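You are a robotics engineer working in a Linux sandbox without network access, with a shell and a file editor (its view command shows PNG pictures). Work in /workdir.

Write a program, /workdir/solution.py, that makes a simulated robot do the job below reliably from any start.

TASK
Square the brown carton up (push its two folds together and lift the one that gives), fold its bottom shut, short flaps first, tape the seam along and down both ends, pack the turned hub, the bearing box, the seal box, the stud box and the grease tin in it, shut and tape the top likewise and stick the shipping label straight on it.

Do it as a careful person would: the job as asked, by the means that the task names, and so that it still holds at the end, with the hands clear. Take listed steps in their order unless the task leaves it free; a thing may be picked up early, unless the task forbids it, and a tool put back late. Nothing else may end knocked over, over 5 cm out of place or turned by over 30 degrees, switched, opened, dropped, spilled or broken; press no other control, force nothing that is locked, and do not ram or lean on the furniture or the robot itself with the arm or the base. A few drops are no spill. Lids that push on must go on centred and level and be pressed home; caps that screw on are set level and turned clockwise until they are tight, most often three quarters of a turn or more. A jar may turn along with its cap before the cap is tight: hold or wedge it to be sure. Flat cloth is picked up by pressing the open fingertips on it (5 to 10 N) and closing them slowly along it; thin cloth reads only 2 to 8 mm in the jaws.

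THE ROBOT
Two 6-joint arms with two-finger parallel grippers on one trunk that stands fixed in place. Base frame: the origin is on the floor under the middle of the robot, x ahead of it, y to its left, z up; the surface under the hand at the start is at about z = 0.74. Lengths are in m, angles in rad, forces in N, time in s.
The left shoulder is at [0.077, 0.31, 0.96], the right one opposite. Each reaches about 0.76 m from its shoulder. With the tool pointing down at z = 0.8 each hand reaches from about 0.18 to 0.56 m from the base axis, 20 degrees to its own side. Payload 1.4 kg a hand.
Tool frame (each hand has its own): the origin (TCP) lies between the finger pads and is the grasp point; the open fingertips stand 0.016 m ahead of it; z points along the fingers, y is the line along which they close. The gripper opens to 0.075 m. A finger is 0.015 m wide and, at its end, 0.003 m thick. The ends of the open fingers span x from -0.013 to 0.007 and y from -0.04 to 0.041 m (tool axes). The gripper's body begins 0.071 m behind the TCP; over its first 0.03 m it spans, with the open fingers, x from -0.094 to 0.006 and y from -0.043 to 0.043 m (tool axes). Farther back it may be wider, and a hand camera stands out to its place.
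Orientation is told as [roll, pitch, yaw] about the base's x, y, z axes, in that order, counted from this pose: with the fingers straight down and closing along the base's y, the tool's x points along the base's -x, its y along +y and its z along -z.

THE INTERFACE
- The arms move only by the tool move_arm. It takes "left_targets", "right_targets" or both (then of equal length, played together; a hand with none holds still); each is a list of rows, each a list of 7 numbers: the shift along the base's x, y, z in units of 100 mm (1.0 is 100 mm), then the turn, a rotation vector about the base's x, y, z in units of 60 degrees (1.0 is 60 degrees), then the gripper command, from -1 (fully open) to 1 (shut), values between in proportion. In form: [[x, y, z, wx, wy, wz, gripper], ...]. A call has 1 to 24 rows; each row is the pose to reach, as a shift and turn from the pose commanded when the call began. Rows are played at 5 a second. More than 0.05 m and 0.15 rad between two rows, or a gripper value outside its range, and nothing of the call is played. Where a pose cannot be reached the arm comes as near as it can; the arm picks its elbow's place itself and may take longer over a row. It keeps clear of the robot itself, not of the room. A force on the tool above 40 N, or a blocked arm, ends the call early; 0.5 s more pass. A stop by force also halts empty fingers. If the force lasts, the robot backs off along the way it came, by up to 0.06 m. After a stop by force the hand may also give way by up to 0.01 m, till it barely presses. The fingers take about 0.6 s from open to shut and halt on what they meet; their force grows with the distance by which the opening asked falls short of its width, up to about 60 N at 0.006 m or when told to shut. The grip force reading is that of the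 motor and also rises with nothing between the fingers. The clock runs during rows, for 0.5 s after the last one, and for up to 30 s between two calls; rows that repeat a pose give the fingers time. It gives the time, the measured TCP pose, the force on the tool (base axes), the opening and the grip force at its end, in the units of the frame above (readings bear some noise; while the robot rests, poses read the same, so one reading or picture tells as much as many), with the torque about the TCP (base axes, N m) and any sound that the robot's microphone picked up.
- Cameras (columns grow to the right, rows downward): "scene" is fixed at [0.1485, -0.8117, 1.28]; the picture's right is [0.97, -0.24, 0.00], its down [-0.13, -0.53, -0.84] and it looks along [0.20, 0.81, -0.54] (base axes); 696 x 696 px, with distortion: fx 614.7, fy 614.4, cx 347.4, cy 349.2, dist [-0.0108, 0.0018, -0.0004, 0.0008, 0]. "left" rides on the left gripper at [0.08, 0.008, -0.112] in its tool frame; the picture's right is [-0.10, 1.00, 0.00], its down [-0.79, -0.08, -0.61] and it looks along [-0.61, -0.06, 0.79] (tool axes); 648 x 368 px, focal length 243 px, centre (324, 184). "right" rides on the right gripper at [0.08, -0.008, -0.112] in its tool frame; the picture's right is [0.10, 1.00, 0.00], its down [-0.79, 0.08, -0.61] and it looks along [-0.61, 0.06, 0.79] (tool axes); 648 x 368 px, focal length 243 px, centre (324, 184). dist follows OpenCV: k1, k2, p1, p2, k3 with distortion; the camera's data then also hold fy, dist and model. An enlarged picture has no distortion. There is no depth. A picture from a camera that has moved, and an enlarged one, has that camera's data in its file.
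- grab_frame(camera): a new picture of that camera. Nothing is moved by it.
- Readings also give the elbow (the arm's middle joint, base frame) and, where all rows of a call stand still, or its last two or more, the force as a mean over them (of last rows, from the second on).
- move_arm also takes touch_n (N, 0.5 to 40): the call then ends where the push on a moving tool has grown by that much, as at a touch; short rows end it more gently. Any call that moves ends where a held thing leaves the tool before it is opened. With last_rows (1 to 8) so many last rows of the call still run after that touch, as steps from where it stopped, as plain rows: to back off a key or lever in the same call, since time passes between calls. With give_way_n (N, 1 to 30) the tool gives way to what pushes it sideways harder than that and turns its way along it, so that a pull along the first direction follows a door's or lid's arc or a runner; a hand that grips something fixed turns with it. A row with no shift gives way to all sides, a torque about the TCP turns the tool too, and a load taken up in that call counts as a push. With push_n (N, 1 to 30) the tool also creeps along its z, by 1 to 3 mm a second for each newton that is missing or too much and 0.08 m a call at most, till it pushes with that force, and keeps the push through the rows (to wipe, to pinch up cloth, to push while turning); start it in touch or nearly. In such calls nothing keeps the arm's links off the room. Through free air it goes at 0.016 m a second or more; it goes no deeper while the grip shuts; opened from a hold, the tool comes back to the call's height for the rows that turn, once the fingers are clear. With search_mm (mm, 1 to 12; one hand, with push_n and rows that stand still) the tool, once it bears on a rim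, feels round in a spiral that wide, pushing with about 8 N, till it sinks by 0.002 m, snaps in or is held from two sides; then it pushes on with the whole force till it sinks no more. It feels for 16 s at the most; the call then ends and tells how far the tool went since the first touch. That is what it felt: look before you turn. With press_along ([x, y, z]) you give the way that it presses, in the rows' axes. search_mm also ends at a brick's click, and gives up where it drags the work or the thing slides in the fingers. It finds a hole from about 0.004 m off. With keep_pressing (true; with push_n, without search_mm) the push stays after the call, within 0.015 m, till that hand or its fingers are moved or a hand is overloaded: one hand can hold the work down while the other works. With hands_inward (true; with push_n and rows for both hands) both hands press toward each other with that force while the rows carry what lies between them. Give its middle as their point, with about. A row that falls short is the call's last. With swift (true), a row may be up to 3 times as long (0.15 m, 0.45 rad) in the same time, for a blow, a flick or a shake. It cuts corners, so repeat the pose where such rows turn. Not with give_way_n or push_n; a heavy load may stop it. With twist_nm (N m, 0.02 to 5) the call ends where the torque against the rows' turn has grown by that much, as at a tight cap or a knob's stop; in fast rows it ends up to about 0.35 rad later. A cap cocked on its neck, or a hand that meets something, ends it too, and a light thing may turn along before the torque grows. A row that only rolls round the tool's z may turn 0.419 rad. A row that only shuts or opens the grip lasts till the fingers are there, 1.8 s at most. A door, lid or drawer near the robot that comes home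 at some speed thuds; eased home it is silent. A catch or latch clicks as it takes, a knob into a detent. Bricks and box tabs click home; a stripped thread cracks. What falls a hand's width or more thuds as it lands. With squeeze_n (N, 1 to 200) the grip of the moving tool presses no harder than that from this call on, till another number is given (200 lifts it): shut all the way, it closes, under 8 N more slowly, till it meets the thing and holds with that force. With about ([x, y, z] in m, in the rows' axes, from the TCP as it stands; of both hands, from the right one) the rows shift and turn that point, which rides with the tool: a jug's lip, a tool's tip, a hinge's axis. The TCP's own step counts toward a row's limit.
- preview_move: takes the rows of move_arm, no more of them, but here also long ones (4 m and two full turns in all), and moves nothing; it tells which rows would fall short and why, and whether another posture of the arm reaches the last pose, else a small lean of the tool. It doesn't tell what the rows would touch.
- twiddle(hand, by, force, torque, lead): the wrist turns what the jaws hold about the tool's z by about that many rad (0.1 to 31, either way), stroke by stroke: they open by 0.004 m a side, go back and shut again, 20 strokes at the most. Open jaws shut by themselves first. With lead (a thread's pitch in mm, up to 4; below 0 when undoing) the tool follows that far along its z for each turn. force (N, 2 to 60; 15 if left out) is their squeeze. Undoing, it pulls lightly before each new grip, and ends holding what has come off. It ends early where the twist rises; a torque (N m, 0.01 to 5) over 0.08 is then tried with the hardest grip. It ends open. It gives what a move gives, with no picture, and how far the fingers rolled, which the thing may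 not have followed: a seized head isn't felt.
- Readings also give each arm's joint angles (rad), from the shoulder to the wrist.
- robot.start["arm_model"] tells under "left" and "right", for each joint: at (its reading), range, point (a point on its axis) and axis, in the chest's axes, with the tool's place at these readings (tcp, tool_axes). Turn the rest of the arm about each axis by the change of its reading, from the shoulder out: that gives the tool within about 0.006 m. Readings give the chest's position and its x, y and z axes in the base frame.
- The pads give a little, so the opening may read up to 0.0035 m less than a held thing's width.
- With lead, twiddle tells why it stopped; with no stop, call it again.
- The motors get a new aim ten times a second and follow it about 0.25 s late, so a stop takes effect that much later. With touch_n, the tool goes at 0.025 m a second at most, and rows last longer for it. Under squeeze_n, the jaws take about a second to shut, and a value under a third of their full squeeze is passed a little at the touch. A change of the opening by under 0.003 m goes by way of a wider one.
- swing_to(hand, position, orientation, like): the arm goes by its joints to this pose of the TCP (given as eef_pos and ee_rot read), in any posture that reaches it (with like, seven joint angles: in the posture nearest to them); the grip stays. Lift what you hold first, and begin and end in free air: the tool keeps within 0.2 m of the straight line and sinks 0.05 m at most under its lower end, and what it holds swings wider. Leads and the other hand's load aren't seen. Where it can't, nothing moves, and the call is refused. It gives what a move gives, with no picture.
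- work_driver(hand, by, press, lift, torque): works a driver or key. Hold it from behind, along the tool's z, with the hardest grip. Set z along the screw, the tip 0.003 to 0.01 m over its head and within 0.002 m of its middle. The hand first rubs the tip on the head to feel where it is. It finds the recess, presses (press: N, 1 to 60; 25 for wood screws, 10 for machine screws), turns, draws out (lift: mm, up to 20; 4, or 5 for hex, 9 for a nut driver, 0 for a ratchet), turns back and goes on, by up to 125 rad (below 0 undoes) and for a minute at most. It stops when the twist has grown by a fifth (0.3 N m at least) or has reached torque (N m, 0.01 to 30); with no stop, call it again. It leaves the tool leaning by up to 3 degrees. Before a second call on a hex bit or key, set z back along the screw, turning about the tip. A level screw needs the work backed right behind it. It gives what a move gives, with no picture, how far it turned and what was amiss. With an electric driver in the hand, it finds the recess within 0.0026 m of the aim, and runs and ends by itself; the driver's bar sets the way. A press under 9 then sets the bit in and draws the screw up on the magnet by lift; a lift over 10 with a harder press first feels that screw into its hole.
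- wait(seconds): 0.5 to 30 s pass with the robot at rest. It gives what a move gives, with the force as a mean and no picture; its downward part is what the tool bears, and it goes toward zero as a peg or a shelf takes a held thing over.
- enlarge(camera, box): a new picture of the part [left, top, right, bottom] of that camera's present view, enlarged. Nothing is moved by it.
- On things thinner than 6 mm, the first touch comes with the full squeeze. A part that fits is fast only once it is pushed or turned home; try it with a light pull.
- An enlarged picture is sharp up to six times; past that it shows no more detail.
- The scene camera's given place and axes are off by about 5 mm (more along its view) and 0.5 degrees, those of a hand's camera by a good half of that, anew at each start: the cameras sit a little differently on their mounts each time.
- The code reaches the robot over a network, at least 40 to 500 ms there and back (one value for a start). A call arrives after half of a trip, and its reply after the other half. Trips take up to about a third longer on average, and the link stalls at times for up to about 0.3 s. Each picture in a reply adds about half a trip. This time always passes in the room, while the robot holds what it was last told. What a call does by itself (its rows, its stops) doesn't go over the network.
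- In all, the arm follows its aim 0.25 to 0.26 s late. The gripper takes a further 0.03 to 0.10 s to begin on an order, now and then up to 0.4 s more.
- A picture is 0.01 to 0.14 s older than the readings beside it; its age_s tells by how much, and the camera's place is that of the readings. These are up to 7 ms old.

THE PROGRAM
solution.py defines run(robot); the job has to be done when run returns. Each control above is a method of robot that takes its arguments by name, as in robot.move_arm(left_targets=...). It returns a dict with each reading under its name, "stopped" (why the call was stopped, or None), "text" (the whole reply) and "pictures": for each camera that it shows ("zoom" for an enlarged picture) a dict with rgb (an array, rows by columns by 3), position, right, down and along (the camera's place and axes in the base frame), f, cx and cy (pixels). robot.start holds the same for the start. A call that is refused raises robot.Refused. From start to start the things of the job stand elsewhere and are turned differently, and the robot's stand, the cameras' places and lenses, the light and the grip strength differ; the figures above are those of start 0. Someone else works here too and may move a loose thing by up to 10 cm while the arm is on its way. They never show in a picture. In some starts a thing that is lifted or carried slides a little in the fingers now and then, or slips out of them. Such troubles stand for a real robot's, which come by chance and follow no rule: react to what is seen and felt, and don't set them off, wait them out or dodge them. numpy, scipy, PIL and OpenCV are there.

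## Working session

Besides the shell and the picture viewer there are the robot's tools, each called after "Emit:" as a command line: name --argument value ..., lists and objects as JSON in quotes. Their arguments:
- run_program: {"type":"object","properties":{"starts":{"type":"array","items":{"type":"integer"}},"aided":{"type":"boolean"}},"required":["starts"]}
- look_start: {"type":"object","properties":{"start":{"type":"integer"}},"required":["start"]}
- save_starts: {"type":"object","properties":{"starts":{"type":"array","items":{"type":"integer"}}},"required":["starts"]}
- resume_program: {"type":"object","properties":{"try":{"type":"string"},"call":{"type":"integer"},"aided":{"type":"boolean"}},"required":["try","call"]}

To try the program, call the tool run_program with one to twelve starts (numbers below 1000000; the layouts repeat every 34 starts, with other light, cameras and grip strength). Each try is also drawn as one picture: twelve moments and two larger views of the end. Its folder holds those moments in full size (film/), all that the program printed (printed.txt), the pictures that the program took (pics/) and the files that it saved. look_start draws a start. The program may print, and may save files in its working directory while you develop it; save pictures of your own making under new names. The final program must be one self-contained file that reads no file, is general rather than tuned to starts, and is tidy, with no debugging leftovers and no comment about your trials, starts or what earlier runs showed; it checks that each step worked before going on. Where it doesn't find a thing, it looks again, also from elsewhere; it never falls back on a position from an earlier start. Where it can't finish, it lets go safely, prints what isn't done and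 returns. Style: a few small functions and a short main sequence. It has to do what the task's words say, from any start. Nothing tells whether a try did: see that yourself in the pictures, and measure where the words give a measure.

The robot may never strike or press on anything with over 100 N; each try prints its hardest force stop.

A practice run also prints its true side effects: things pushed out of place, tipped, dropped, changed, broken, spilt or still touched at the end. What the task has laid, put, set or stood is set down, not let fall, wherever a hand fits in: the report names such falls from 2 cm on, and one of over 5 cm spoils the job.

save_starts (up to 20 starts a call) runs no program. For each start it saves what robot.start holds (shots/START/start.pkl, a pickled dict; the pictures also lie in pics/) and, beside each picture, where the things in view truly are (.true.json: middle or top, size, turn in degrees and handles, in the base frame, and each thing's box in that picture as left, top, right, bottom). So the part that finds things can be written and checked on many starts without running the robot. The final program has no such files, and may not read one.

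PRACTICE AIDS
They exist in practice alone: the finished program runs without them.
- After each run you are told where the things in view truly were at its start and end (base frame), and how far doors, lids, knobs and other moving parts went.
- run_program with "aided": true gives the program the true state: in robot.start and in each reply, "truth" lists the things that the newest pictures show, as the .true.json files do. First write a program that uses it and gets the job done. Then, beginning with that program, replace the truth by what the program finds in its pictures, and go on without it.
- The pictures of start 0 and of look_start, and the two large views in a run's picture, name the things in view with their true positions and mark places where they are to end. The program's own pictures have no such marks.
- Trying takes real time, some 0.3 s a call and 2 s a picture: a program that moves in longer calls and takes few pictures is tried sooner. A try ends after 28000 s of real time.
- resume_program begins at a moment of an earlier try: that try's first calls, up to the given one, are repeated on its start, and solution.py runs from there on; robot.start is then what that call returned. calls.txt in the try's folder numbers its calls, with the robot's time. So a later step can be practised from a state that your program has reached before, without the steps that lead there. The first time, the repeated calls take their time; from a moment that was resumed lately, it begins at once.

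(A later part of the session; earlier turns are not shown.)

```bash
cd /workdir; cat dev/tape.py
```

```text
GUN_BALLS = np.array([(0.037 + 0.03 * c, 0.0085 + 0.03 * s, 0, 0.03) for s, c in map(sincos, range(0, 360, 45))]
                     + [(0.1415, -0.0505, z, 0.014) for z in (-0.014, 0.014)] + [(0.115, -0.025, 0, 0.027)]
                     + [(u, -0.017, 0, 0.018) for u in (-0.138, -0.11, -0.08, -0.05)])
ROLLER, GUN_MASS = vec(0.1415, -0.0505, 0), vec(0.03, 0, 0)
Grasp = namedtuple('Grasp', 'at R')
REVERSED = Grasp(vec(-0.057, -0.017, 0), facing(0, 15, 180))
TOWING = [Grasp(vec(u, -0.017, 0), turn(X, -tilt) @ facing(0, lean))
          for u, lean, tilt in ((-0.07, 30, 0), (-0.09, 35, 0), (-0.11, 40, 0), (-0.12, 44, 8), (-0.12, 44, 16), (-0.12, 44, 24))]
ROLLER_WAY = ((0.165, -0.055, 90), (0.1, 0.016, 90), (0, 0.012, 85), (-0.075, 0.012, 40), (-0.13, 0.012, 25), (-0.12, -0.036, 25), (-0.175, -0.02, 70))


def grasp_aim(gun, grasp, up=0.0):
    return Aim(gun(*grasp.at[:2], GUN_HEIGHT + up), gun.R @ grasp.R, OPEN)


def hold_gun(rig, grasp):
    """From now on the right arm's aims place the roller."""
    rig.grasp, local = grasp, lambda p: (p - grasp.at) @ grasp.R
    rig.right.work_with(local(ROLLER), (4.2, local(GUN_MASS)), np.c_[local(GUN_BALLS[:, :3]), GUN_BALLS[:, 3]])


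def drooping(degrees):
    """The grasp after the gun has slid down in the fingers and turned by so much."""
    faced = turn(Y, -degrees)
    return Grasp(REVERSED.at + faced @ Z * np.interp(degrees, (8, 17), (-0.003, 0.018)), faced @ REVERSED.R)


def gun_droop(rig):
    """Roughly by how many degrees the gun's head hangs down from the hand, as that hand's camera has it."""
    R = rig.right
    held, R.held = R.held, R.held[:0]
    view, R.held = rig.eyes.hand(R), held
    likeness = view.open * (np.maximum(view.share('orange'), view.share('red')) - 0.5)

    def overlap(degrees):
        axes = R.R @ drooping(degrees).R.T
        roll = view.project(gun_solids(R.p - axes @ drooping(degrees).at, axes)[0][0])
        return (likeness * cv2.fillConvexPoly(np.zeros_like(likeness), cv2.convexHull(roll.astype(np.int32)), 1)).sum()
    log('gun in hand', max(range(0, 80, 3), key=overlap), true_pitch(R.R @ REVERSED.R.T))  # DEV
    return max(range(0, 80, 3), key=overlap)


def check_droop(degrees):
    if degrees > 10:
        raise Upset('the tape gun has slid in the hand')


def see_grasp(rig):
    """Measure how the gun sits in the hand, from the side and from ahead."""
    R = rig.right
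    check_droop(gun_droop(rig))
    R.held, axes = R.held[:0], R.R @ REVERSED.R.T

    def pose(x):
        turned = axes @ Rot.from_rotvec(x[3:]).as_matrix()
        return R.p + axes @ x[:3] - turned @ REVERSED.at, turned
    usual, views = vec(0.005, 0, 0.007, 0, 0, 0), [rig.eyes.close_up(pose(np.zeros(6))[0], 0.4), rig.eyes.hand(rig.left)]
    found = fit(views, lambda x: gun_solids(*pose(x)), usual, vec(0.01, 0.005, 0.01, 0.01, 0.1, 0.01), (24, 16, 10, 6, 4, 3))
    at, turned = pose(found.numbers if found.quality > 0.25 else usual)
    log('gun at q%.2f' % found.quality, found.numbers[:3] * 1000, np.degrees(found.numbers[3:]), 'err', TRUTH.get('red tape gun') and ((at - TRUTH['red tape gun']['centre']) @ axes * 1000).round())  # DEV
    hold_gun(rig, Grasp((R.p - at) @ turned, turned.T @ R.R))


def grip_gun(rig, grasp):
    """Close the right hand on the lying gun's handle."""
    R, before = rig.right, rig.gun
    R.work_with(np.zeros(3))
    rig.arrive({R: grasp_aim(before, grasp, 0.08)}, 'tape gun', lambda: see_gun(rig, before).off(before) > 0.025)
    rig.gun_home = rig.gun_home or rig.gun
    for up in (0.03, 0.0):
        rig.follow({R: [grasp_aim(rig.gun, grasp, up)]}, speed=0.1)
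        rig.settle(R, within=0.002)
    rig.go(R, grip=SHUT, hold=3)
    if not 0.012 < R.width < 0.03:
        raise Upset('the tape gun is not in the hand')


def release_gun(rig, spot):
    R = rig.right
    rig.go(R, grip=OPEN, hold=2)
    rig.shift(R, 0.08 * Z)
    R.work_with(FINGERTIP)
    see_gun(rig, spot)


def take_gun(rig):
    grip_gun(rig, REVERSED)
    hold_gun(rig, REVERSED)
    rig.blocks = {name: block for name, block in rig.blocks.items() if name not in ('roll', 'handle')}
    rig.shift(rig.right, 0.07 * Z, speed=0.1)
    check_droop(gun_droop(rig))


def lay_gun(rig, spot):
    """Set the gun down flat and let go; if it droops, the table turns it level."""
    R, droop = rig.right, gun_droop(rig)
    lying = lambda up: grasp_aim(spot, REVERSED, up)._replace(grip=SHUT)
    hold_gun(rig, drooping(droop))
    R.work_with(np.zeros(3), R.load, R.held)
    rig.travel({R: lying(0.05 + 0.2 * sincos(droop)[0])})
    rig.follow({R: [lying(0.025)]}, speed=0.08)
    rig.steer(R, X, Y)
    rig.follow({R: [lying(0.0)]}, speed=0.05)
    R.work_with(np.zeros(3))
    rig.grasp = None
    rig.go(R, speed=0.05, spin=0.2)
    release_gun(rig, spot)


def tow_gun(rig, goal):
    """Slide the lying gun along the table by its handle."""
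    R = rig.right
    R.work_with(np.zeros(3))
    aims = lambda grasp: [grasp_aim(spot, grasp, up) for spot in (rig.gun, goal) for up in (0, 0.08)]
    grasp, ease = rig.easiest(R, TOWING, aims, rig.others(('roll', 'handle')), 0.1)
    log('gun tow', grasp.at[0], ease)  # DEV
    grip_gun(rig, grasp)
    rig.follow({R: [grasp_aim(rig.gun.toward(goal, share), grasp)._replace(grip=SHUT) for share in (0.5, 1)]}, speed=0.08, spin=0.3)
    rig.steer(R, X, Y)
    rig.go(R, hold=1)
    release_gun(rig, goal)


def gun_rest(rig):
    """A place far to the right where the gun can be taken both ways."""
    R, near = rig.right, rig.others(('table', 'carton', 'roll', 'handle'))

    def eases(spot):
        yield 10 * (spot(-0.1)[0] - rig.low[0]) + 0.1
        yield 10 * gap(np.c_[spot(0, 0, GUN_HEIGHT) + GUN_BALLS[:, :3] @ spot.R.T, GUN_BALLS[:, 3]], near + [rig.carton.hull()])
        yield from (rig.ease(R, grasp_aim(spot, grasp, up), near) for grasp in (REVERSED, TOWING[0]) for up in (0, 0.08))
    R.work_with(np.zeros(3))
    rests = [Spot((x, y), way) for y in np.arange(-0.72, -0.5, 0.02) for way in range(20, 80, 10) for x in rig.low[0] + vec(0.1, 0.07, 0.13)]
    rest, ease = best_of(rests, eases, 0.12)
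    log('gun rest', rest.at, rest.heading, ease)  # DEV
    R.work_with(FINGERTIP)
    return rest


def move_gun(rig, spot):
    until(rig, 'move the tape gun', lambda: not rig.grasp and rig.gun.off(spot) < 0.025, lambda: (lay_gun if rig.grasp else tow_gun)(rig, spot))


def roller_aim(rig, carton, u, z, dip, push=np.zeros(3)):
    """The aim for the roller at u along the seam and z over the top, the gun's head dipped by so many degrees."""
    return Aim(carton.spot(u, 0, carton.rim + 0.002 + z), carton.spot.R @ turn(Y, dip) @ turn(X, 90) @ rig.grasp.R, SHUT, push)


def astride_aim(carton, up, width, press=0.0, back=0.0):
    """The aim for the left hand with a finger on each long flap."""
    return Aim(carton.spot(-0.075 - back, 0, carton.rim + 0.002 + up), facing(carton.spot.heading, 40), jaws(width), -press * Z)


def steadying_aim(carton, up=0.0, press=0.0, against=0.0):
    """The aim for the left hand on the far long flap, out of the gun's way."""
    return Aim(carton.spot(-0.035, 0.018, carton.rim + 0.002 + up), facing(carton.spot.heading - 60, 60, 45), SHUT, -press * Z - against * carton.spot.a)


def is_shut(carton):
    return min(carton.flaps[[0, 2]]) > 66


def hold_flaps(rig):
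    """Press both long flaps flat with the left hand, while the gun waits at the right end."""
    L, R = rig.arms
    carton = arrive(rig, {L: astride_aim(rig.carton, 0.085, 0.075), R: roller_aim(rig, rig.carton, LONG / 2 + 0.06, -0.035, 90)})
    rig.settle(L)
    for step in (((0.045, 0.075), (0.03, 0.075, 5), (0.022, 0.066, 9)), ((0.012, 0.052, 13),), ((0.002, 0.03, 16),) * 2):
        rig.follow({L: [astride_aim(carton, *pose) for pose in step]}, speed=0.06)
    carton = see_carton(rig, carton.bent((0, 2), 89), carton.bent((0, 2), 55))
    if min(carton.flaps[[0, 2]]) < 55 or L.at[2] > L.aim.at[2] + 0.009:
        raise Upset('the long flaps do not go down')


def run_tape(rig):
    """Run the roller up one end, along the seam and down the other end, and cut the tape there."""
    L, R = rig.arms
    carton, box, end = rig.carton, rig.carton.spot, (LONG + BOARD) / 2 + 0.012
    a, height = box.a, carton.rim + 0.002

    def roll(poses, push, *free):
        for pose in poses:
            rig.follow({R: [roller_aim(rig, carton, *pose, push)]}, speed=0.05, spin=0.4)
            rig.steer(R, box.n, *free)
            log('gun', ((R.at - box(0, 0, height)) @ box.R * 1000).round(), (R.force @ box.R).round(), rig.reply.get('heard', ''))  # DEV

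    rig.follow({R: [roller_aim(rig, carton, end + 0.018, -0.055, 90)]}, speed=0.06)
    see_grasp(rig)
    rig.follow({R: [roller_aim(rig, carton, end + 0.01, -0.055, 90)]}, speed=0.06)
    rig.settle(R, within=0.003)
    roll([(end, z, 90) for z in (-0.055, -0.035, -0.012)], -6 * a, Z)
    roll([(end, 0.004, 90), (end - 0.012, 0.016, 90)], -1.5 * a)
    rig.follow({L: [astride_aim(carton, 0.002, 0.03, 13)]})
    roll([(end - 0.02, 0.012, 90)], -4 * Z, a)
    roll([(u, 0.012, 85) for u in (0.08, 0.055, 0.03, 0.0)], -8 * Z, a)
    shot(rig, 'half', box(0, 0, height), .35)  # DEV
    rig.follow({L: [astride_aim(carton, 0.005, 0.03), astride_aim(carton, 0.035, 0.03, 0, 0.01), Aim(box(-0.1, 0.09, height + 0.05), steadying_aim(carton).R),
                    Aim(box(-0.03, 0.12, height + 0.05), grip=SHUT)]}, speed=0.12)
    roll([(-0.025, 0.012, 70), (-0.05, 0.012, 55), (-0.075, 0.012, 40)], -8 * Z, a)
    roll([(-0.09, 0.012, 32), (-0.1, 0.012, 32)], -8 * Z, a)
    roll([(-0.1, 0.014, 28), (-end - 0.01, 0.012, 25)], 0 * a, a, Z)
    rig.follow({L: [steadying_aim(carton, 0.025)]}, speed=0.12)
    rig.settle(L, within=0.003)
    rig.follow({L: [steadying_aim(carton, 0, 15)]}, speed=0.05)
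    shot(rig, 'steady', box(0, 0, height), .35)  # DEV
    roll([(-end - 0.01, -0.004, 25), (-end - 0.006, -0.014, 25)], 0 * a, a, Z)
    roll([(-end, -0.014, 25)], 3 * a, Z)
    rig.follow({L: [steadying_aim(carton, 0, 15, 3)]}, speed=0.05)
    roll([(-end, z, 25) for z in (-0.016, -0.028, -0.038)] + [(-end, -0.048, 33)], 7 * a, Z)
    shot(rig, 'finish', box(-end, 0, height), .25)  # DEV
    roll([(-end, -0.056, 48), (-end - 0.004, -0.056, 58)], 4 * a, Z)
    rig.follow({L: [steadying_aim(carton, 0, 15)], R: [roller_aim(rig, carton, -end - 0.01, -0.056, 62)]}, speed=0.05)
    roll([(-end - 0.03, -0.05, 65), (-end - 0.06, -0.02, 70), (-end - 0.06, 0.04, 70)], 0 * a)
    rig.follow({L: [steadying_aim(carton, 0.004), steadying_aim(carton, 0.05)]}, speed=0.1)
    see_carton(rig, carton.bent((0, 2), 90), carton.bent((0, 2), 50))


def is_taped(rig):
    """Whether the long flaps stay down and the tape is seen along the seam and down both ends."""
    (L, R), box, top = rig.arms, rig.carton.spot, rig.carton.rim + 0.002
    if rig.grasp or not is_shut(rig.carton):
        return False
    rig.travel({L: Aim(box(-0.15, 0.07, top + 0.09), facing(box.heading - 20, 30), SHUT),
                R: Aim(box(0.17, -0.065, top + 0.11), facing(box.heading + 115, 20), SHUT)})
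    box = see_carton(rig).spot
    views = [rig.eyes.close_up(box(0, 0, top), 0.35), rig.eyes.hand(L), rig.eyes.hand(R)]
    log('shot', last_pic())  # DEV
    stretches = [([box(u, 0, top) for u in np.linspace(-0.09, 0.09, 10)], Z)]
    stretches += [([box(end * (LONG + BOARD) / 2, 0, top - z) for z in (0.016, 0.026, 0.036)], end * box.a) for end in (1, -1)]
    return min([taped_share(views, np.array(points), normal, box.n) for points, normal in stretches]) > 0.85


def tape(rig):
    def step():
        park(rig, rig.left)
        move_gun(rig, rig.gun_rest)
        fold_longs(rig)
        bring(rig, rig.taping)
        park(rig, rig.left)
        take_gun(rig)
        hold_flaps(rig)
        run_tape(rig)
        park(rig, rig.left)
        move_gun(rig, rig.gun_rest)
    until(rig, 'tape the seam', lambda: is_taped(rig), step, 6)
```

```bash
cd /workdir; cat dev/rig.py
```

```text
class Stuck(Exception):
    """A step that cannot be done."""


class Upset(Stuck):
    """A step that went amiss and may be tried again."""


def blend(a, b, share):
    """The aim that share of the way from aim a to aim b."""
    R = Rot.from_rotvec(share * rotvec(b.R @ a.R.T)).as_matrix() @ a.R
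    return Aim(a.at + share * (b.at - a.at), R, b.grip, a.push + share * (b.push - a.push))


def after(last, aim):
    """An aim in which what was left out stays as it was."""
    return Aim(*(old if new is None else new for old, new in zip(last, aim)))


def steps_between(a, b, speed, spin):
    """How many rows it takes from one pose to another."""
    return int(np.ceil(5 * max(np.linalg.norm(b[0] - a[0]) / speed,
                               np.linalg.norm(rotvec(b[1] @ a[1].T)) / spin, 0.01)))


class Rig:
    """Both arms and the cameras."""

    def __init__(self, robot):
        self.robot = robot
        self.left, self.right = Arm('left', robot.start), Arm('right', robot.start)
        self.arms = (self.left, self.right)
        self.reply, self.eyes, self.goods, self.grasp, self.gun_home = robot.start, Eyes(robot, self.arms), {}, None, None
        self.blocks = {'table': Block(vec(0.6, 0, TABLE - 0.1), np.eye(3), vec(0.4, 1, 0.1)),
                       'bench': Block(vec(0, 0, 0.77), np.eye(3), vec(0.165, 0.48, 0.1))}

    def note(self, reply):
        self.reply = reply
        for arm in self.arms:
            arm.read(reply)
        return reply

    def play(self, aims, **options):
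        """Play equally many aims for one or both arms as rows; a call that ends early is an upset."""
        rows, last = {arm: [] for arm in aims}, {arm: arm.sent for arm in aims}
        for step in zip(*aims.values()):
            step = [arm.reachable(aim) for arm, aim in zip(aims, step)]
            sent = {arm: arm.command(aim) for arm, aim in zip(aims, step)}
            count = max(steps_between(last[arm], sent[arm], 0.245, 0.74) for arm in aims)
            for arm, aim in zip(aims, step):
                ends = [Aim(*pose, aim.grip, aim.push) for pose in (last[arm], sent[arm])]
                rows[arm] += [(blend(*ends, (k + 1) / count), aim) for k in range(count)]
            last = sent
        for first in range(0, len(rows[arm]), 24):
            targets = {arm.name + '_targets': [
                [*((row.at - arm.sent[0]) * 10).tolist(), *(rotvec(row.R @ arm.sent[1].T) / np.radians(60)).tolist(),
                 row.grip] for row, _ in part[first:first + 24]] for arm, part in rows.items()}
            reply = self.note(self.robot.move_arm(**targets, **options))
            for arm, part in rows.items():
                row, arm.aim = part[first:first + 24][-1]
                arm.sent = row[:2]
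                self.trace(arm, reply)  # DEV
            trouble = reply['stopped'] or next((key for key in reply if 'out of reach' in key or 'leant on' in key), None)
            if trouble:
                for arm in self.arms if reply['stopped'] else rows:
                    self.relax(arm)
                raise Upset(trouble)

    def relax(self, arm):
        """Command an arm to stand where it is, so that the next rows start from a known pose."""
        with suppress(self.robot.Refused):
            angles = Rot.from_matrix(arm.told[1] @ DOWN).as_euler('xyz')
            told = arm.told
            self.note(self.robot.swing_to(hand=arm.name, position=arm.told[0].tolist(), orientation=angles.tolist(),
                                          like=np.insert(arm.readings, 2, 0).tolist()))
        arm.reset(arm.aim.grip)
        arm.sent, arm.trim = told, np.zeros(6)
        self.trace(arm, self.reply)  # DEV

    def follow(self, paths, speed=0.2, spin=0.7, hold=0, **options):
        """Move arms together in straight lines through equally many aims each."""
        aims = {arm: [arm.aim] for arm in paths}
        for step in zip(*paths.values()):
            legs = {arm: (aims[arm][-1], after(aims[arm][-1], to)) for arm, to in zip(paths, step)}
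            count = max(steps_between(arm.command(a), arm.command(b), speed, spin) for arm, (a, b) in legs.items())
            for arm, (a, b) in legs.items():
                aims[arm] += [blend(a, b, (k + 1) / count) for k in range(count)]
        self.play({arm: part[1:] + part[-1:] * hold for arm, part in aims.items()}, **options)

    def others(self, but=()):
        return [block for name, block in self.blocks.items() if name not in but]

    @contextmanager
    def ignoring(self, names):
        known, self.blocks = self.blocks, {name: block for name, block in self.blocks.items() if name not in names}
        yield
        self.blocks = known

    def ease(self, arm, aim, blocks):
        """How freely an arm stands at an aim: the room of its joints (rad) or of its body (dm), whichever is less."""
        q, room = arm.solve(*arm.tool(aim))
        if room < 0:
            return room
        sent = arm.balls(q + arm.bias(aim, q) if aim.push.any() else q - arm.offset, aim.grip) - np.r_[arm.shift, 0]
        return min(room, 10 * gap(arm.balls(q, aim.grip)[:-2], blocks), 10 * gap(sent, [self.blocks['bench']]))

    def easiest(self, arm, styles, aims, blocks, enough):
        """Of several styles, each of which gives some aims, the first easy enough or else the easiest; and its ease."""
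        return best_of(styles, lambda style: (self.ease(arm, aim, blocks) for aim in aims(style)), enough)

    def partner(self, arm, margin=0.0):
        """Blocks that fill the other arm."""
        other = self.arms[arm is self.left]
        balls = other.body(other.q, SHUT)[1:len(other.held) + 22:2]
        return [Block(ball[:3], np.eye(3), np.full(3, ball[3] + margin)) for ball in balls]

    def apart(self, *aims):
        """How far (dm) the two arms stay from each other at their aims."""
        left, right = (arm.body(arm.solve(*arm.tool(aim))[0], aim.grip) for arm, aim in zip(self.arms, aims))
        return 10 * (np.linalg.norm(left[:, None, :3] - right[:, :3], axis=2) - left[:, 3:] - right[:, 3]).min()

    def route(self, arm, goal, margin):
        """Joint angles that lead an arm round the known things and the other arm to a goal."""
        blocks = self.others() + self.partner(arm, margin)
        ends = (arm.aim, goal)
        vias = [arm.reachable(aim._replace(at=aim.at + up * Z - back * aim.R[:, 2]))
                for aim in ends for up, back in ((0.05, 0), (0.11, 0), (0.18, 0), (0.02, 0.06), (0.1, 0.08))]
        midway = blend(*ends, 0.5)
        vias += [arm.reachable(aim._replace(at=midway.at + up * Z)) for aim, up in ((midway, 0.02), (midway, 0.07), (goal, 0.01), (arm.aim, 0.01))]
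        vias += [Aim(arm.shoulder + (x, y, 0.08), facing(np.degrees(np.arctan2(y, x)), 35))
                 for x, y in ((0.36, 0), (0.3, -0.2), (0.3, 0.2))]
        nodes = np.array([arm.confined(arm.solve(*arm.tool(aim))[0], 0.03) for aim in (*ends, *vias)])
        room = lambda q: gap(arm.balls(q, goal.grip), blocks)
        need = np.minimum([room(q) - 0.003 for q in nodes[:2]], 0.025)
        length = np.linalg.norm((nodes[:, None] - nodes) * (2, 2, 2, 1, 1, 0.5), axis=2) + 0.2
        cost = length + [2 * arm.load[0] * (arm.chain(q)[0][2] - TABLE) ** 2 for q in nodes]
        tried = set()
        while True:
            before = shortest_path(cost, indices=1, return_predecessors=True)[1]
            way = [0]
            while way[-1] != 1:
                way.append(before[way[-1]])
            fresh = [leg for leg in zip(way, way[1:]) if leg not in tried]
            if not fresh:
                return nodes[way]
            for i, j in fresh:
                tried |= {(i, j), (j, i)}
                steps = np.linspace(nodes[i], nodes[j], int(length[i, j] / 0.1) + 2)
                wanted = np.min([need[k] + 0.06 * np.linalg.norm(steps - nodes[k], axis=1) for k in (0, 1)], axis=0)
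                lack = (np.minimum(wanted, 0.025) - [room(q) for q in steps]).max()
                cost[(i, j), (j, i)] += 2000 * max(lack, 0)

    def travel(self, goals):
        """Move arms through free air, one after the other and by their joints, which keeps the way within reach."""
        goals = {arm: arm.reachable(after(arm.aim, goal)) for arm, goal in goals.items()}
        goals = {arm: goal for arm, goal in goals.items() if not all(map(np.allclose, goal, arm.aim))}
        crowded = lambda arm: -gap(arm.balls(arm.solve(*arm.tool(goals[arm]))[0], SHUT), self.partner(arm))
        for arm in sorted(goals, key=crowded):
            goal = goals[arm]
            for margin in (0.01, 0.04, 0.07):
                way = self.route(arm, goal, margin)
                poses = [arm.chain(q)[:2] for a, b in zip(way, way[1:])
                         for q in np.linspace(a, b, int(np.abs((b - a) * (1.4, 1.4, 1.4, 1, 1, 1)).max() / 0.13) + 2)[1:]]
                arm.trim = np.zeros(6)
                try:
                    self.play({arm: [Aim(p + R @ arm.tip, R, goal.grip) for p, R in poses[:-1]] + [goal]})
                    break
                except Upset as trouble:
                    if margin > 0.05 or 'out of reach' not in str(trouble):
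                        raise

    def arrive(self, goals, what, has_moved):
        """Bring hands near a thing and look whether it still stands where it stood, which may take them away again."""
        self.travel(goals)
        if has_moved():
            raise Upset(f'the {what} has been moved')
        self.travel(goals)

    def go(self, arm, at=None, R=None, grip=None, push=np.zeros(3), **options):
        self.follow({arm: [Aim(at, R, grip, push)]}, **options)

    def shift(self, arm, by, **options):
        self.go(arm, arm.aim.at + by, **options)

    def steer(self, arm, *ways):
        """Allow, in the next moves, for how far an arm has strayed along directions in which nothing holds it."""
        arm.trim = arm.trim + 0.7 * np.r_[sum(((arm.aim.at - arm.at) @ way) * way for way in ways), np.zeros(3)]

    def settle(self, *arms, within=0.0015, tries=3):
        """Take out sag and friction, so that arms in free air stand where they were sent."""
        for done in range(tries):
            off = {arm: np.r_[arm.tool(arm.aim)[0] - arm.p, rotvec(arm.aim.R @ arm.R.T)] for arm in arms}
            off = {arm: error for arm, error in off.items()
                   if np.linalg.norm(error[:3]) > within or np.linalg.norm(error[3:]) > 0.025}
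            if not off:
                return
            for arm, error in off.items():
                if done and np.linalg.norm(error[:3]) > 0.016:
                    raise Upset(f'the {arm.name} hand is held up')
                arm.trim = arm.trim + 0.8 * error
            self.play({arm: [arm.aim] for arm in off})
```

```bash
cd /workdir; cat dev/core.py dev/eyes.py
```

```text
from collections import namedtuple
from contextlib import contextmanager, suppress
from copy import copy

import numpy as np
import cv2
from scipy.ndimage import map_coordinates, uniform_filter1d
from scipy.sparse.csgraph import shortest_path
from scipy.spatial import ConvexHull
from scipy.spatial.transform import Rotation as Rot

TABLE = 0.74
DOWN = np.diag([-1.0, 1.0, -1.0])
X, Y, Z = np.eye(3)
OPEN, SHUT = -1.0, 1.0
FINGERTIP, WRIST, NO_LOAD = 0.016 * Z, 0.0437 * X + 0.1665 * Z, (0.0, np.zeros(3))
Aim = namedtuple('Aim', 'at R grip push', defaults=(None, None, None, np.zeros(3)))
Block = namedtuple('Block', 'at R half')
GRID = np.mgrid[-1:1:7j, -1:1:5j, -1:1:3j].reshape(3, -1).T
STIFFNESS, MOST_GIVE = np.array([80.0, 80.0, 80.0, 10.0, 10.0, 10.0]), 0.095


def vec(*a):
    return np.array(a, float)


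def unit(v):
    return np.asarray(v, float) / np.linalg.norm(v)


def turn(axis, degrees):
    return Rot.from_rotvec(unit(axis) * np.radians(degrees)).as_matrix()


def rotvec(matrix):
    return Rot.from_matrix(matrix).as_rotvec()


def facing(heading, lean, roll=0.0):
    """Tool axes: fingers leaning from straight down toward a heading, rolled about themselves (degrees)."""
    return turn(Z, heading) @ turn(Y, -lean) @ turn(Z, roll) @ DOWN


def heading(v):
    return np.degrees(np.arctan2(v[1], v[0]))


def sincos(degrees):
    return np.sin(np.radians(degrees)), np.cos(np.radians(degrees))


def gap(balls, blocks):
    """The least distance between balls (x, y, z, radius) and blocks; less than zero where they overlap."""
    at, R, half = map(np.array, zip(*blocks))
    beyond = np.abs((balls[:, :3] - at[:, None]) @ R) - half[:, None]
    return float((np.linalg.norm(np.maximum(beyond, 0), axis=2) + np.minimum(beyond.max(axis=2), 0) - balls[:, 3]).min())


def clearance(blocks, others):
    """The least distance between two sets of blocks."""
    dots = lambda some: np.pad(np.vstack([at + (GRID * half) @ R.T for at, R, half in some]), ((0, 0), (0, 1)))
    return min(gap(dots(blocks), others), gap(dots(others), blocks))


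def best_of(choices, ease, enough):
    """The first choice that is easy enough, or else the easiest; and its ease."""
    best, found = -np.inf, None
    for choice in choices:
        least = enough
        for value in ease(choice):
            least = min(least, value)
            if least <= best:
                break
        if least > best:
            best, found = least, choice
        if best >= enough:
            break
    return found, best


class Spot:
    """A place on the table with a heading: u runs along it (a), v to its left (n), z up."""

    def __init__(self, at, degrees):
        self.at, self.heading, self.R = vec(at[0], at[1], TABLE), float(degrees), turn(Z, degrees)
        self.a, self.n = self.R[:, 0], self.R[:, 1]

    def __call__(self, u=0.0, v=0.0, z=0.0):
        return self.at + self.R @ (u, v, z)

    def block(self, size, u=0.0, v=0.0):
        return Block(self(u, v, size[2] / 2), self.R, vec(*size) / 2)

    def moved(self, u=0.0, v=0.0, degrees=0.0):
        return Spot(self(u, v), self.heading + degrees)

    def off(self, other):
        """How far apart two spots are, counting a turn by what it does 0.1 m from the middle."""
        return np.linalg.norm(self.at - other.at) + 0.1 * np.linalg.norm(self.a - other.a)

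    def toward(self, other, share):
        return Spot(self.at + share * (other.at - self.at), self.heading + share * (other.heading - self.heading))


def jaws(width):
    """Gripper command for an opening in metres."""
    return float(np.clip(1 - 2 * width / 0.075, -1, 1))


def hand_balls(width):
    """Balls that fill a hand, in its own axes; the last two are the fingertips."""
    body = [(-0.044, 0, -0.167, 0.038), (-0.044, 0, -0.125, 0.034), (0.08, 0, -0.112, 0.019), (0.035, 0, -0.112, 0.012)]
    body += [(x, y, -0.086, 0.02) for x in (-0.077, -0.044, -0.011) for y in (-0.026, 0.026)]
    fingers = ((-0.06, 0.01, -0.06, 0.015), (-0.012, 0.01, -0.055, 0.016), (-0.03, 0.005, -0.03, 0.011),
               (-0.005, 0.003, -0.02, 0.011), (-0.003, -0.003, 0.009, 0.007))
    return np.array(body + [(x, side * (width / 2 + out), z, r) for x, out, z, r in fingers for side in (1, -1)])


class Arm:
    """One arm: its readings, the pose last commanded and its kinematics."""

    def __init__(self, name, start):
        self.name = name
        model = start['arm_model'][name]
        real = [0, 1, 3, 4, 5, 6]
        chest, axes = vec(*start['chest position']), np.array(start['chest axes']).T
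        self.zero = np.array(model['at'])[real]
        self.limits = np.array(model['range'])[real]
        self.points = np.array(model['point'])[real] @ axes.T + chest
        self.axes = np.array([unit(a) for a in np.array(model['axis'])[real] @ axes.T])
        self.home = (axes @ model['tcp'] + chest,
                     Rot.from_matrix(axes @ np.array(model['tool_axes']).T).as_matrix())
        self.shoulder = vec(*self.points[0, :2], self.points[1, 2])
        self.offset, self.shift = np.zeros(6), np.zeros(3)
        self.read(start)
        self.tip, self.load, self.held, self.trim = FINGERTIP, NO_LOAD, np.zeros((0, 4)), np.zeros(6)
        self.reset(jaws(self.width))

    def read(self, reply):
        get = lambda key: np.array(reply[self.name + '_' + key], float)
        self.told = get('eef_pos'), Rot.from_euler('xyz', get('ee_rot')).as_matrix() @ DOWN
        self.force, self.width = get('force'), float(get('width'))
        self.readings = get('joint angles')[[0, 1, 3, 4, 5, 6]]
        self.q = self.readings + self.offset
        self.p, self.R = self.turned(self.told[0] + self.shift, self.told[1], self.readings, self.offset)

    def chain(self, q):
        """Tool pose, and each joint's point and axis, at these joint angles."""
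        R, t, points, axes = np.eye(3), self.shift, [], []
        for point, axis, angle in zip(self.points, self.axes, q - self.zero):
            points.append(R @ point + t)
            axes.append(R @ axis)
            step = cv2.Rodrigues(axis * angle)[0]
            t = t + R @ (point - step @ point)
            R = R @ step
        return R @ self.home[0] + t, R @ self.home[1], np.array(points), np.array(axes)

    @property
    def ends(self):
        """The true angles at which the joints' readings reach their limits."""
        return self.limits + self.offset[:, None]

    def levers(self, q):
        """How the tool shifts and turns with each joint."""
        p, _, points, axes = self.chain(q)
        return np.cross(axes, p - points).T, axes.T

    def turned(self, p, R, q, by):
        """A pose near the joint angles q, after the joints have turned by so much."""
        (here, faced), (there, turned) = self.chain(q)[:2], self.chain(q + by)[:2]
        return p + there - here, turned @ faced.T @ R

    def solve(self, p, R):
        """Joint angles for a pose, and how far (rad) the nearest joint stays from its end."""
        x, z = R[:, 0], R[:, 2]
        wrist = p - R @ WRIST - self.shoulder - self.shift
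        swing = np.arctan2(wrist[1], wrist[0])
        out = vec(np.cos(swing), np.sin(swing), 0)
        pitch = np.arctan2(-z[2], z @ out)
        far, high = wrist @ out - 0.0738 * np.cos(pitch) - 0.02, wrist[2] + 0.0738 * np.sin(pitch)
        stretch = (far ** 2 + high ** 2 - 0.264 ** 2 - 0.2522 ** 2) / (2 * 0.264 * 0.2522)
        bend = np.arccos(np.clip(stretch, -1, 1))
        upper = np.arctan2(high, far) + np.arctan2(0.2522 * np.sin(bend), 0.264 + 0.2522 * np.cos(bend))
        side = np.sin(pitch) * out + np.cos(pitch) * Z
        mirror = np.sign(self.axes[0, 2])
        q = vec(mirror * swing, np.pi / 2 - upper, bend + 0.2402, pitch + upper - bend - 0.2402,
                np.pi / 2 - mirror * np.arcsin(np.clip(z @ np.cross(Z, out), -1, 1)),
                mirror * np.arctan2(np.cross(x, side) @ z, -side @ x))
        room = min((q - self.ends[:, 0]).min(), (self.ends[:, 1] - q).min(), bend - self.offset[2] - 0.15)
        return q, float(room if stretch < 1 else 1 - stretch - 0.15)

    def balls(self, q, grip):
        """Balls that fill the arm and what it holds; the last two are the fingertips."""
        p, R, points, _ = self.chain(q)
        wrist = p - R @ WRIST
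        links = np.vstack([np.linspace(points[2], points[3], 5), (points[3] + points[4]) / 2, wrist + 0.065 * unit(points[4] - wrist)])
        hand = np.vstack([self.held, hand_balls(0.0375 * (1 - grip))])
        return np.vstack([np.c_[links, [0.04] * 6 + [0.034]], np.c_[p + hand[:, :3] @ R.T, hand[:, 3]]])

    def body(self, q, grip):
        """The same balls, with those of the upper arm before them."""
        points = self.chain(q)[2]
        return np.vstack([np.c_[np.linspace(points[1], points[2], 6)[:5], np.full(5, 0.04)], self.balls(q, grip)])

    def confined(self, q, margin=0.0):
        return np.clip(q, *(self.ends + (margin, -margin)).T)

    def reachable(self, aim):
        """The aim with the tool turned as little as it takes to bring it within reach."""
        R = aim.R
        for _ in range(40):
            p = aim.at - R @ self.tip
            q, room = self.solve(p, R)
            if room >= 0.03:
                break
            if q[2] - self.offset[2] < 0.43:
                R = turn(np.cross(R[:, 2], aim.at - self.shoulder), 2) @ R
            else:
                R = self.chain(self.confined(q, 0.035))[1]
        return aim._replace(R=R)

    def tool(self, aim):
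        """The tool's pose for an aim of the working tip."""
        return aim.at - aim.R @ self.tip, aim.R

    def bias(self, aim, q):
        """How far from the angles q of an aim the joints must be sent, for their offsets and their give under load and push."""
        p, R = self.tool(aim)
        points, axes = self.chain(q)[2:]
        loads = ((self.load[0] * Z, p + R @ self.load[1]), (aim.push, aim.at))
        give = sum(np.cross(axes, at - points) @ force for force, at in loads) / STIFFNESS
        give = give / max(np.linalg.norm(give @ np.cross(axes, p - points)) / MOST_GIVE, 1)
        return self.confined(q + give, 0.015) - self.offset - q

    def command(self, aim):
        """The pose to command for an aim."""
        q = self.confined(self.solve(*self.tool(aim))[0])
        p, R = self.turned(*self.tool(aim), q, self.bias(aim, q))
        return p - self.shift + self.trim[:3], Rot.from_rotvec(self.trim[3:]).as_matrix() @ R

    def work_with(self, tip, load=NO_LOAD, held=()):
        """From now on aims place this point of the tool; load is a weight and where it hangs, held its balls."""
        self.aim = self.aim._replace(at=self.aim.at + self.aim.R @ (tip - self.tip))
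        self.tip, self.load, self.held = tip, load, np.reshape(held, (-1, 4))

    def reset(self, grip):
        self.aim, self.sent = Aim(self.at, self.R, grip), self.told

    @property
    def at(self):
        return self.p + self.R @ self.tip


class Camera:
    """A picture with the place of the camera that took it."""

    def __init__(self, picture):
        self.rgb = np.asarray(picture['rgb'])
        self.at = np.array(picture['position'], float)
        axes = np.array([picture[k] for k in ('right', 'down', 'along')], float).T
        self.R = Rot.from_matrix(axes).as_matrix()
        self.K = np.array([[picture['f'], 0, picture['cx']],
                           [0, picture.get('fy', picture['f']), picture['cy']], [0, 0, 1.0]])
        self.dist = np.array(picture.get('dist', np.zeros(5)), float)

    def project(self, points):
        points = np.asarray(points, float)
        c = (points.reshape(-1, 3) - self.at) @ self.R
        x, y = (c[:, :2] / np.maximum(c[:, 2:], 1e-4)).T
        k1, k2, p1, p2, k3 = self.dist
        r2 = np.minimum(x * x + y * y, 4.0)
        gain = 1 + r2 * (k1 + r2 * (k2 + r2 * k3))
        u = x * gain + 2 * p1 * x * y + p2 * (r2 + 2 * x * x)
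        v = y * gain + p1 * (r2 + 2 * y * y) + 2 * p2 * x * y
        uv = np.c_[u, v] * np.diag(self.K)[:2] + self.K[:2, 2] - 0.5
        return uv.reshape(points.shape[:-1] + (2,))

    def rays(self, pixels):
        pixels = np.asarray(pixels, float).reshape(-1, 1, 2) + 0.5
        flat = cv2.undistortPoints(pixels, self.K, self.dist).reshape(-1, 2)
        return np.c_[flat, np.ones(len(flat))] @ self.R.T

    def on_plane(self, pixels, z):
        rays = self.rays(pixels)
        return self.at + rays * ((z - self.at[2]) / rays[:, 2])[:, None]
TABLE_TINT = vec(-0.185, 0.225)
Fit = namedtuple('Fit', 'numbers spread quality errors moves')
CAMERA_DOUBT = np.r_[np.tile([0.012, 0.015, 0.02, 0.04, 0.03, 0.05] + [0.003] * 3 + [0.0015] * 3 + [0.004] * 3, 2), [0.006] * 3, [0.009] * 3]
CUBE = np.array([(x, y, z) for x in (-1, 1) for y in (-1, 1) for z in (-1, 1)], float)
BALL = np.array([v / np.linalg.norm(v) for v in np.mgrid[-1:2, -1:2, -1:2].reshape(3, -1).T if v.any()])
FINGER = np.array([(0.008, -0.002, 0.019), (-0.012, -0.002, 0.019), (0.008, 0.005, 0.019), (0.008, -0.002, -0.07),
                   (0.008, 0.028, -0.05), (-0.075, -0.002, -0.065), (-0.075, 0.03, -0.065)])
PALM = Block(vec(-0.044, 0, -0.085), np.eye(3), vec(0.052, 0.056, 0.018))


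def ramp(value, low, high):
    return np.clip((value - low) / (high - low), 0, 1)


def cuboid(block):
    return block.at + (CUBE * block.half) @ block.R.T


def drum(spot, radius, low, high, u=0.0, v=0.0):
    """The corners of an upright cylinder."""
    return np.array([spot(u + radius * c, v + radius * s, z) for s, c in map(sincos, range(0, 360, 20)) for z in (low, high)])


class View(Camera):
    """A picture sorted by colour, with the part that the robot leaves open and the ways its camera may be off."""

    def __init__(self, picture, pivot, basis, doubt):
        super().__init__(picture)
        self.pivot, self.basis, self.doubt = pivot, basis, np.repeat(doubt, 3)
        logs = np.log(cv2.GaussianBlur(self.rgb.astype(np.float32), (0, 0), 0.6) + 4)
        self.light, tint = logs.mean(axis=2), logs[..., ::2] - logs[..., 1:2]
        bluish = (np.abs(tint - TABLE_TINT) < 0.11).all(axis=2) & (self.light > 3.8)
        if bluish.mean() > 0.02:
            tint = tint + TABLE_TINT - np.median(tint[bluish], axis=0)
        self.light -= np.median(self.light[bluish]) if bluish.mean() > 0.02 else 4.6
        self.tint, self.maps, self.open = tint, {}, np.pad(np.ones_like(self.light)[3:-3, 3:-3], 3)

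    def hide(self, points):
        """Leave out what lies behind the hull of these points."""
        points = points[(points - self.at) @ self.R[:, 2] > 0.02]
        if len(points) > 2:
            cv2.fillConvexPoly(self.open, cv2.convexHull(self.project(points).astype(np.int32)), 0)

    def share(self, colour):
        """How surely each pixel has this colour."""
        if colour not in self.maps:
            self.maps[colour] = COLOURS[colour](*np.moveaxis(self.tint, 2, 0), self.light).astype(np.float32)
        return self.maps[colour]

    def sees(self, points):
        return sample(self.open, self.project(points)) * ((points - self.at) @ self.R[:, 2] > 0.03)

    def moved(self, by):
        view, R = copy(self), Rot.from_rotvec(by[3:]).as_matrix()
        view.at, view.R, view.pivot = self.pivot + R @ (self.at - self.pivot) + by[:3], R @ self.R, self.pivot + by[:3]
        return view


def hued(hue, spread, strength):
    def share(red, blue, light):
        off = np.abs((np.degrees(np.arctan2(blue, red)) - hue + 180) % 360 - 180)
        return ramp(off, spread + 6, spread - 6) * ramp(np.hypot(red, blue), 0.6 * strength, 1.4 * strength)
    return share


def table_like(red, blue, light):
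    return ramp(np.hypot(red - 1.1 * TABLE_TINT[0], blue - 1.1 * TABLE_TINT[1]), 0.24, 0.12)


COLOURS = {'brown': hued(-52, 22, 0.18), 'red': hued(-5, 20, 0.45), 'yellow': hued(-80, 10, 0.5), 'orange': hued(-62, 20, 0.35),
           'green': hued(-145, 25, 0.3), 'blue': hued(130, 20, 0.58), 'table': table_like,
           'thing': lambda *pixel: 1 - table_like(*pixel),
           'white': lambda red, blue, light: ramp(np.hypot(red, blue), 0.22, 0.12) * ramp(light, 0.15, 0.5),
           'grey': lambda red, blue, light: ramp(np.hypot(red, blue), 0.2, 0.1) * ramp(light, -0.7, -0.4),
           'dark': lambda red, blue, light: ramp(light, -0.05, -0.4)}


def first_hits(eye, rays, hulls):
    """Which hull each ray meets first (-1 for none), and how far along it."""
    depths = np.full((len(hulls) + 1, len(rays)), 1e3)
    for k, hull in enumerate(hulls):
        slope = rays @ hull.equations[:, :3].T + 1e-12
        depth = -(hull.equations @ np.r_[eye, 1]) / slope
        enter, leave = np.where(slope < 0, depth, 0).max(axis=1), np.where(slope > 0, depth, 1e3).min(axis=1)
        depths[k + 1] = np.where(np.maximum(enter, 0) < leave, enter, 2e3)
    return depths.argmin(axis=0) - 1, depths.min(axis=0)


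def contour(view, solids, hulls, spacing=0.006):
    """Points on the visible outlines of solids: as mixes of all corners, with pixel, normal and what lies to each side."""
    corners = np.vstack([points for points, _ in solids])
    rows, first = [], 0
    for k, hull in enumerate(hulls):
        front = hull.equations @ np.r_[view.at, 1] > 0
        for face, side in zip(*np.nonzero(front[:, None] & ~front[hull.neighbors])):
            i, j = np.delete(hull.simplices[face], side) + first
            if np.cross(corners[i] - view.at, corners[j] - view.at) @ (hull.points.mean(axis=0) - view.at) < 0:
                i, j = j, i
            count = int(np.linalg.norm(corners[i] - corners[j]) / spacing + 0.3)
            rows += [(k, i, j, (step + 0.5) / count) for step in range(count)]
        first += len(hull.points)
    own, i, j, part = np.reshape(rows, (-1, 4)).T
    mix = np.eye(len(corners))[i.astype(int)] * (1 - part[:, None]) + np.eye(len(corners))[j.astype(int)] * part[:, None]
    points = mix @ corners
    pixel = view.project(points)
    along = view.project(points + 0.01 * (corners[j.astype(int)] - corners[i.astype(int)])) - pixel
    normal = along[:, ::-1] * (1, -1) / (np.linalg.norm(along, axis=1, keepdims=True) + 1e-9)
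    seen = view.sees(points) > 0.5
    if not seen.any():
        return mix[seen], pixel[seen], normal[seen], own[seen], own[seen]
    mix, pixel, normal, own = mix[seen], pixel[seen], normal[seen], own[seen]
    inner, near = first_hits(view.at, view.rays(pixel - 0.05 * normal), hulls)
    outer, far = first_hits(view.at, view.rays(pixel + 2.5 * normal), hulls)
    colours = np.array([colour for _, colour in solids] + ['none'])
    seen = (inner == own) & (far > near + np.where(colours[inner] == colours[outer], 0.012, -0.001))
    return mix[seen], pixel[seen], normal[seen], inner[seen], outer[seen]


def sample(image, pixels):
    return map_coordinates(image, (pixels[..., 1], pixels[..., 0]), order=1, mode='nearest', prefilter=False)


def find_edges(view, solids, hulls, reach):
    """For points on the outlines, where the picture has the edge that belongs there, and how clearly."""
    mix, pixel, normal, inner, outer = contour(view, solids, hulls)
    if not len(mix):
        return mix, pixel, normal, np.zeros(0)
    steps = np.arange(-reach - 3, reach + 3.1, 0.5)
    lines = pixel[:, None] + steps[:, None] * normal[:, None]
    drop = lambda values: uniform_filter1d(values[:, :-6] - values[:, 6:], 5, axis=1)
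    colours = np.array([colour for _, colour in solids] + ['none'])
    clear = 0.6 * ramp(np.abs(drop(sample(view.light, lines))), 0.03, 0.3) * (reach < 7)
    for colour in set(colours[inner]):
        outline = (colours[inner] == colour) & (colours[outer] != colour)
        if outline.any():
            clear[outline] = drop(sample(view.share(colour), lines[outline]))
    clear, steps = clear * sample(view.open, lines)[:, 3:-3], steps[3:-3]
    best = (clear * (1 - 0.35 * np.abs(steps / reach))).argmax(axis=1)
    peak = np.maximum(clear - 0.7 * clear[np.arange(len(best)), best, None], 0) * (np.abs(steps - steps[best, None]) < 2.6)
    offset = peak @ steps / (peak.sum(axis=1) + 1e-9)
    return mix, pixel + offset[:, None] * normal, normal, ramp(clear[np.arange(len(best)), best], 0.15, 0.6)


def fit(views, model, guess, doubt, reaches=(20, 12, 6, 4, 3), shared=0.0):
    """Adjust a model's numbers, and the cameras, till its outlines lie on the edges in the pictures.

    Gives the numbers, their spread, the share of the outline that was found and the cameras' shared errors."""
    count = len(guess)
    lift = np.hstack([np.vstack([view.basis for view in views]) * shared,
                      np.diag(np.concatenate([view.doubt for view in views]))]).reshape(len(views), 6, -1)
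    x = np.zeros(count + lift.shape[2])
    for reach in reaches:
        numbers, moves = guess + doubt * x[:count], lift @ x[count:]
        solids = model(numbers)
        hulls = [ConvexHull(points) for points, _ in solids]
        edges = [find_edges(view.moved(move), solids, hulls, reach) for view, move in zip(views, moves)]
        clear = np.concatenate([edge[3] for edge in edges])

        def misses(solids, moves):
            corners = np.vstack([points for points, _ in solids])
            return np.concatenate([((view.moved(move).project(mix @ corners) - found) * normal).sum(axis=1)
                                   for view, move, (mix, found, normal, _) in zip(views, moves, edges)])

        miss = misses(solids, moves)
        by_number = [(misses(model(numbers + step), moves) - miss) * 100 for step in np.diag(doubt) / 100]
        by_move = [(misses(solids, moves + step) - miss) * 1e4 for step in np.eye(6) / 1e4]
        by_move = np.einsum('kn,nkj->jn', by_move, np.repeat(lift, [len(edge[3]) for edge in edges], axis=0))
        slope, step = np.vstack([*by_number, by_move]), np.zeros(len(x))
        for width in np.geomspace(reach, reach / 4, 6):
            weight = clear / (1 + ((miss + step @ slope) / width) ** 2) ** 2 / (2 + reach ** 2 / 4)
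            spread = np.linalg.inv((slope * weight) @ slope.T + np.eye(len(x)))
            step = -spread @ ((slope * weight) @ miss + x)
        x = x + step
    slack = [max(2, 0.002 * view.K[0, 0] / np.linalg.norm(solids[0][0][0] - view.at)) for view in views]
    found = clear * (np.abs(miss + step @ slope) < np.repeat(slack, [len(edge[3]) for edge in edges]))
    return Fit(guess + doubt * x[:count], doubt * np.sqrt(np.diag(spread)[:count]), found.sum() / (len(found) + 10),
               shared * x[count:count + len(CAMERA_DOUBT)], lift @ x[count:])


class Eyes:
    """The three cameras, with what is known of their errors: each arm's joints and mount, and the fixed one's place."""

    def __init__(self, robot, arms):
        self.robot, self.arms, self.errors = robot, arms, np.zeros(len(CAMERA_DOUBT))
        self.usual = {arm: arm.levers(arm.solve(vec(0.38, arm.shoulder[1] / 2, 0.88), facing(0, 10))[0])[0] for arm in arms}
        self.scene = Camera(robot.start['pictures']['scene'])

    def view(self, picture, holder=None):
        basis, at = np.zeros((6, len(self.errors))), np.array(picture['position'], float)
        if holder:
            (pivot, R), (shifts, turns), none = holder.told, holder.levers(holder.q), np.zeros((3, 3))
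            first = 15 * self.arms.index(holder)
            basis[:, first:first + 15] = np.block([[shifts - self.usual[holder], np.eye(3), R, np.cross(R.T, pivot - at).T],
                                                   [turns, none, none, R]])
            view = View(picture, pivot, basis, vec(0.0015, 0.006) * (1 + 0.5 * holder.load[0] + 0.3 * np.linalg.norm(holder.aim.push)))
            for side in (1, -1):
                view.hide(pivot + (FINGER * (1, side, 1) + side * holder.width / 2 * Y) @ R.T)
            view.hide(pivot + cuboid(PALM) @ R.T)
        else:
            basis[:, 30:] = np.eye(6)
            view = View(picture, at, basis, (0.0005, 0.0005))
        view = view.moved(basis @ self.errors)
        for arm in self.arms:
            balls = arm.held if arm is holder else arm.balls(arm.q, jaws(arm.width))
            for ball in np.c_[arm.p + balls[:, :3] @ arm.R.T, balls[:, 3]] if arm is holder else balls:
                view.hide(ball[:3] + 1.1 * ball[3] * BALL)
        return view

    def hand(self, arm):
        return self.view(self.robot.grab_frame(camera=arm.name)['pictures'][arm.name], arm)

    def fixed(self):
        return self.view(self.robot.grab_frame(camera='scene')['pictures']['scene'])

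    def close_up(self, at, size=0.5):
        """The fixed camera's view of a place, enlarged."""
        whole = vec(*self.scene.rgb.shape[1::-1])
        half = np.minimum(whole / whole.max() * size / 2 * self.scene.K[0, 0] / np.linalg.norm(at - self.scene.at), whole / 2)
        middle = np.clip(self.scene.project(at), half, whole - half)
        box = [int(v) for v in (*(middle - half), *(middle + half))]
        return self.view(self.robot.enlarge(camera='scene', box=box)['pictures']['zoom'])

    def learn(self, errors, views):
        """Take over newly found errors; gives the views set right."""
        self.errors = self.errors + errors
        for k, arm in enumerate(self.arms):
            arm.offset = self.errors[15 * k:15 * k + 6]
            arm.shift = self.errors[15 * k + 6:15 * k + 9] - self.usual[arm] @ arm.offset
        return [view.moved(view.basis @ errors) for view in views]
```

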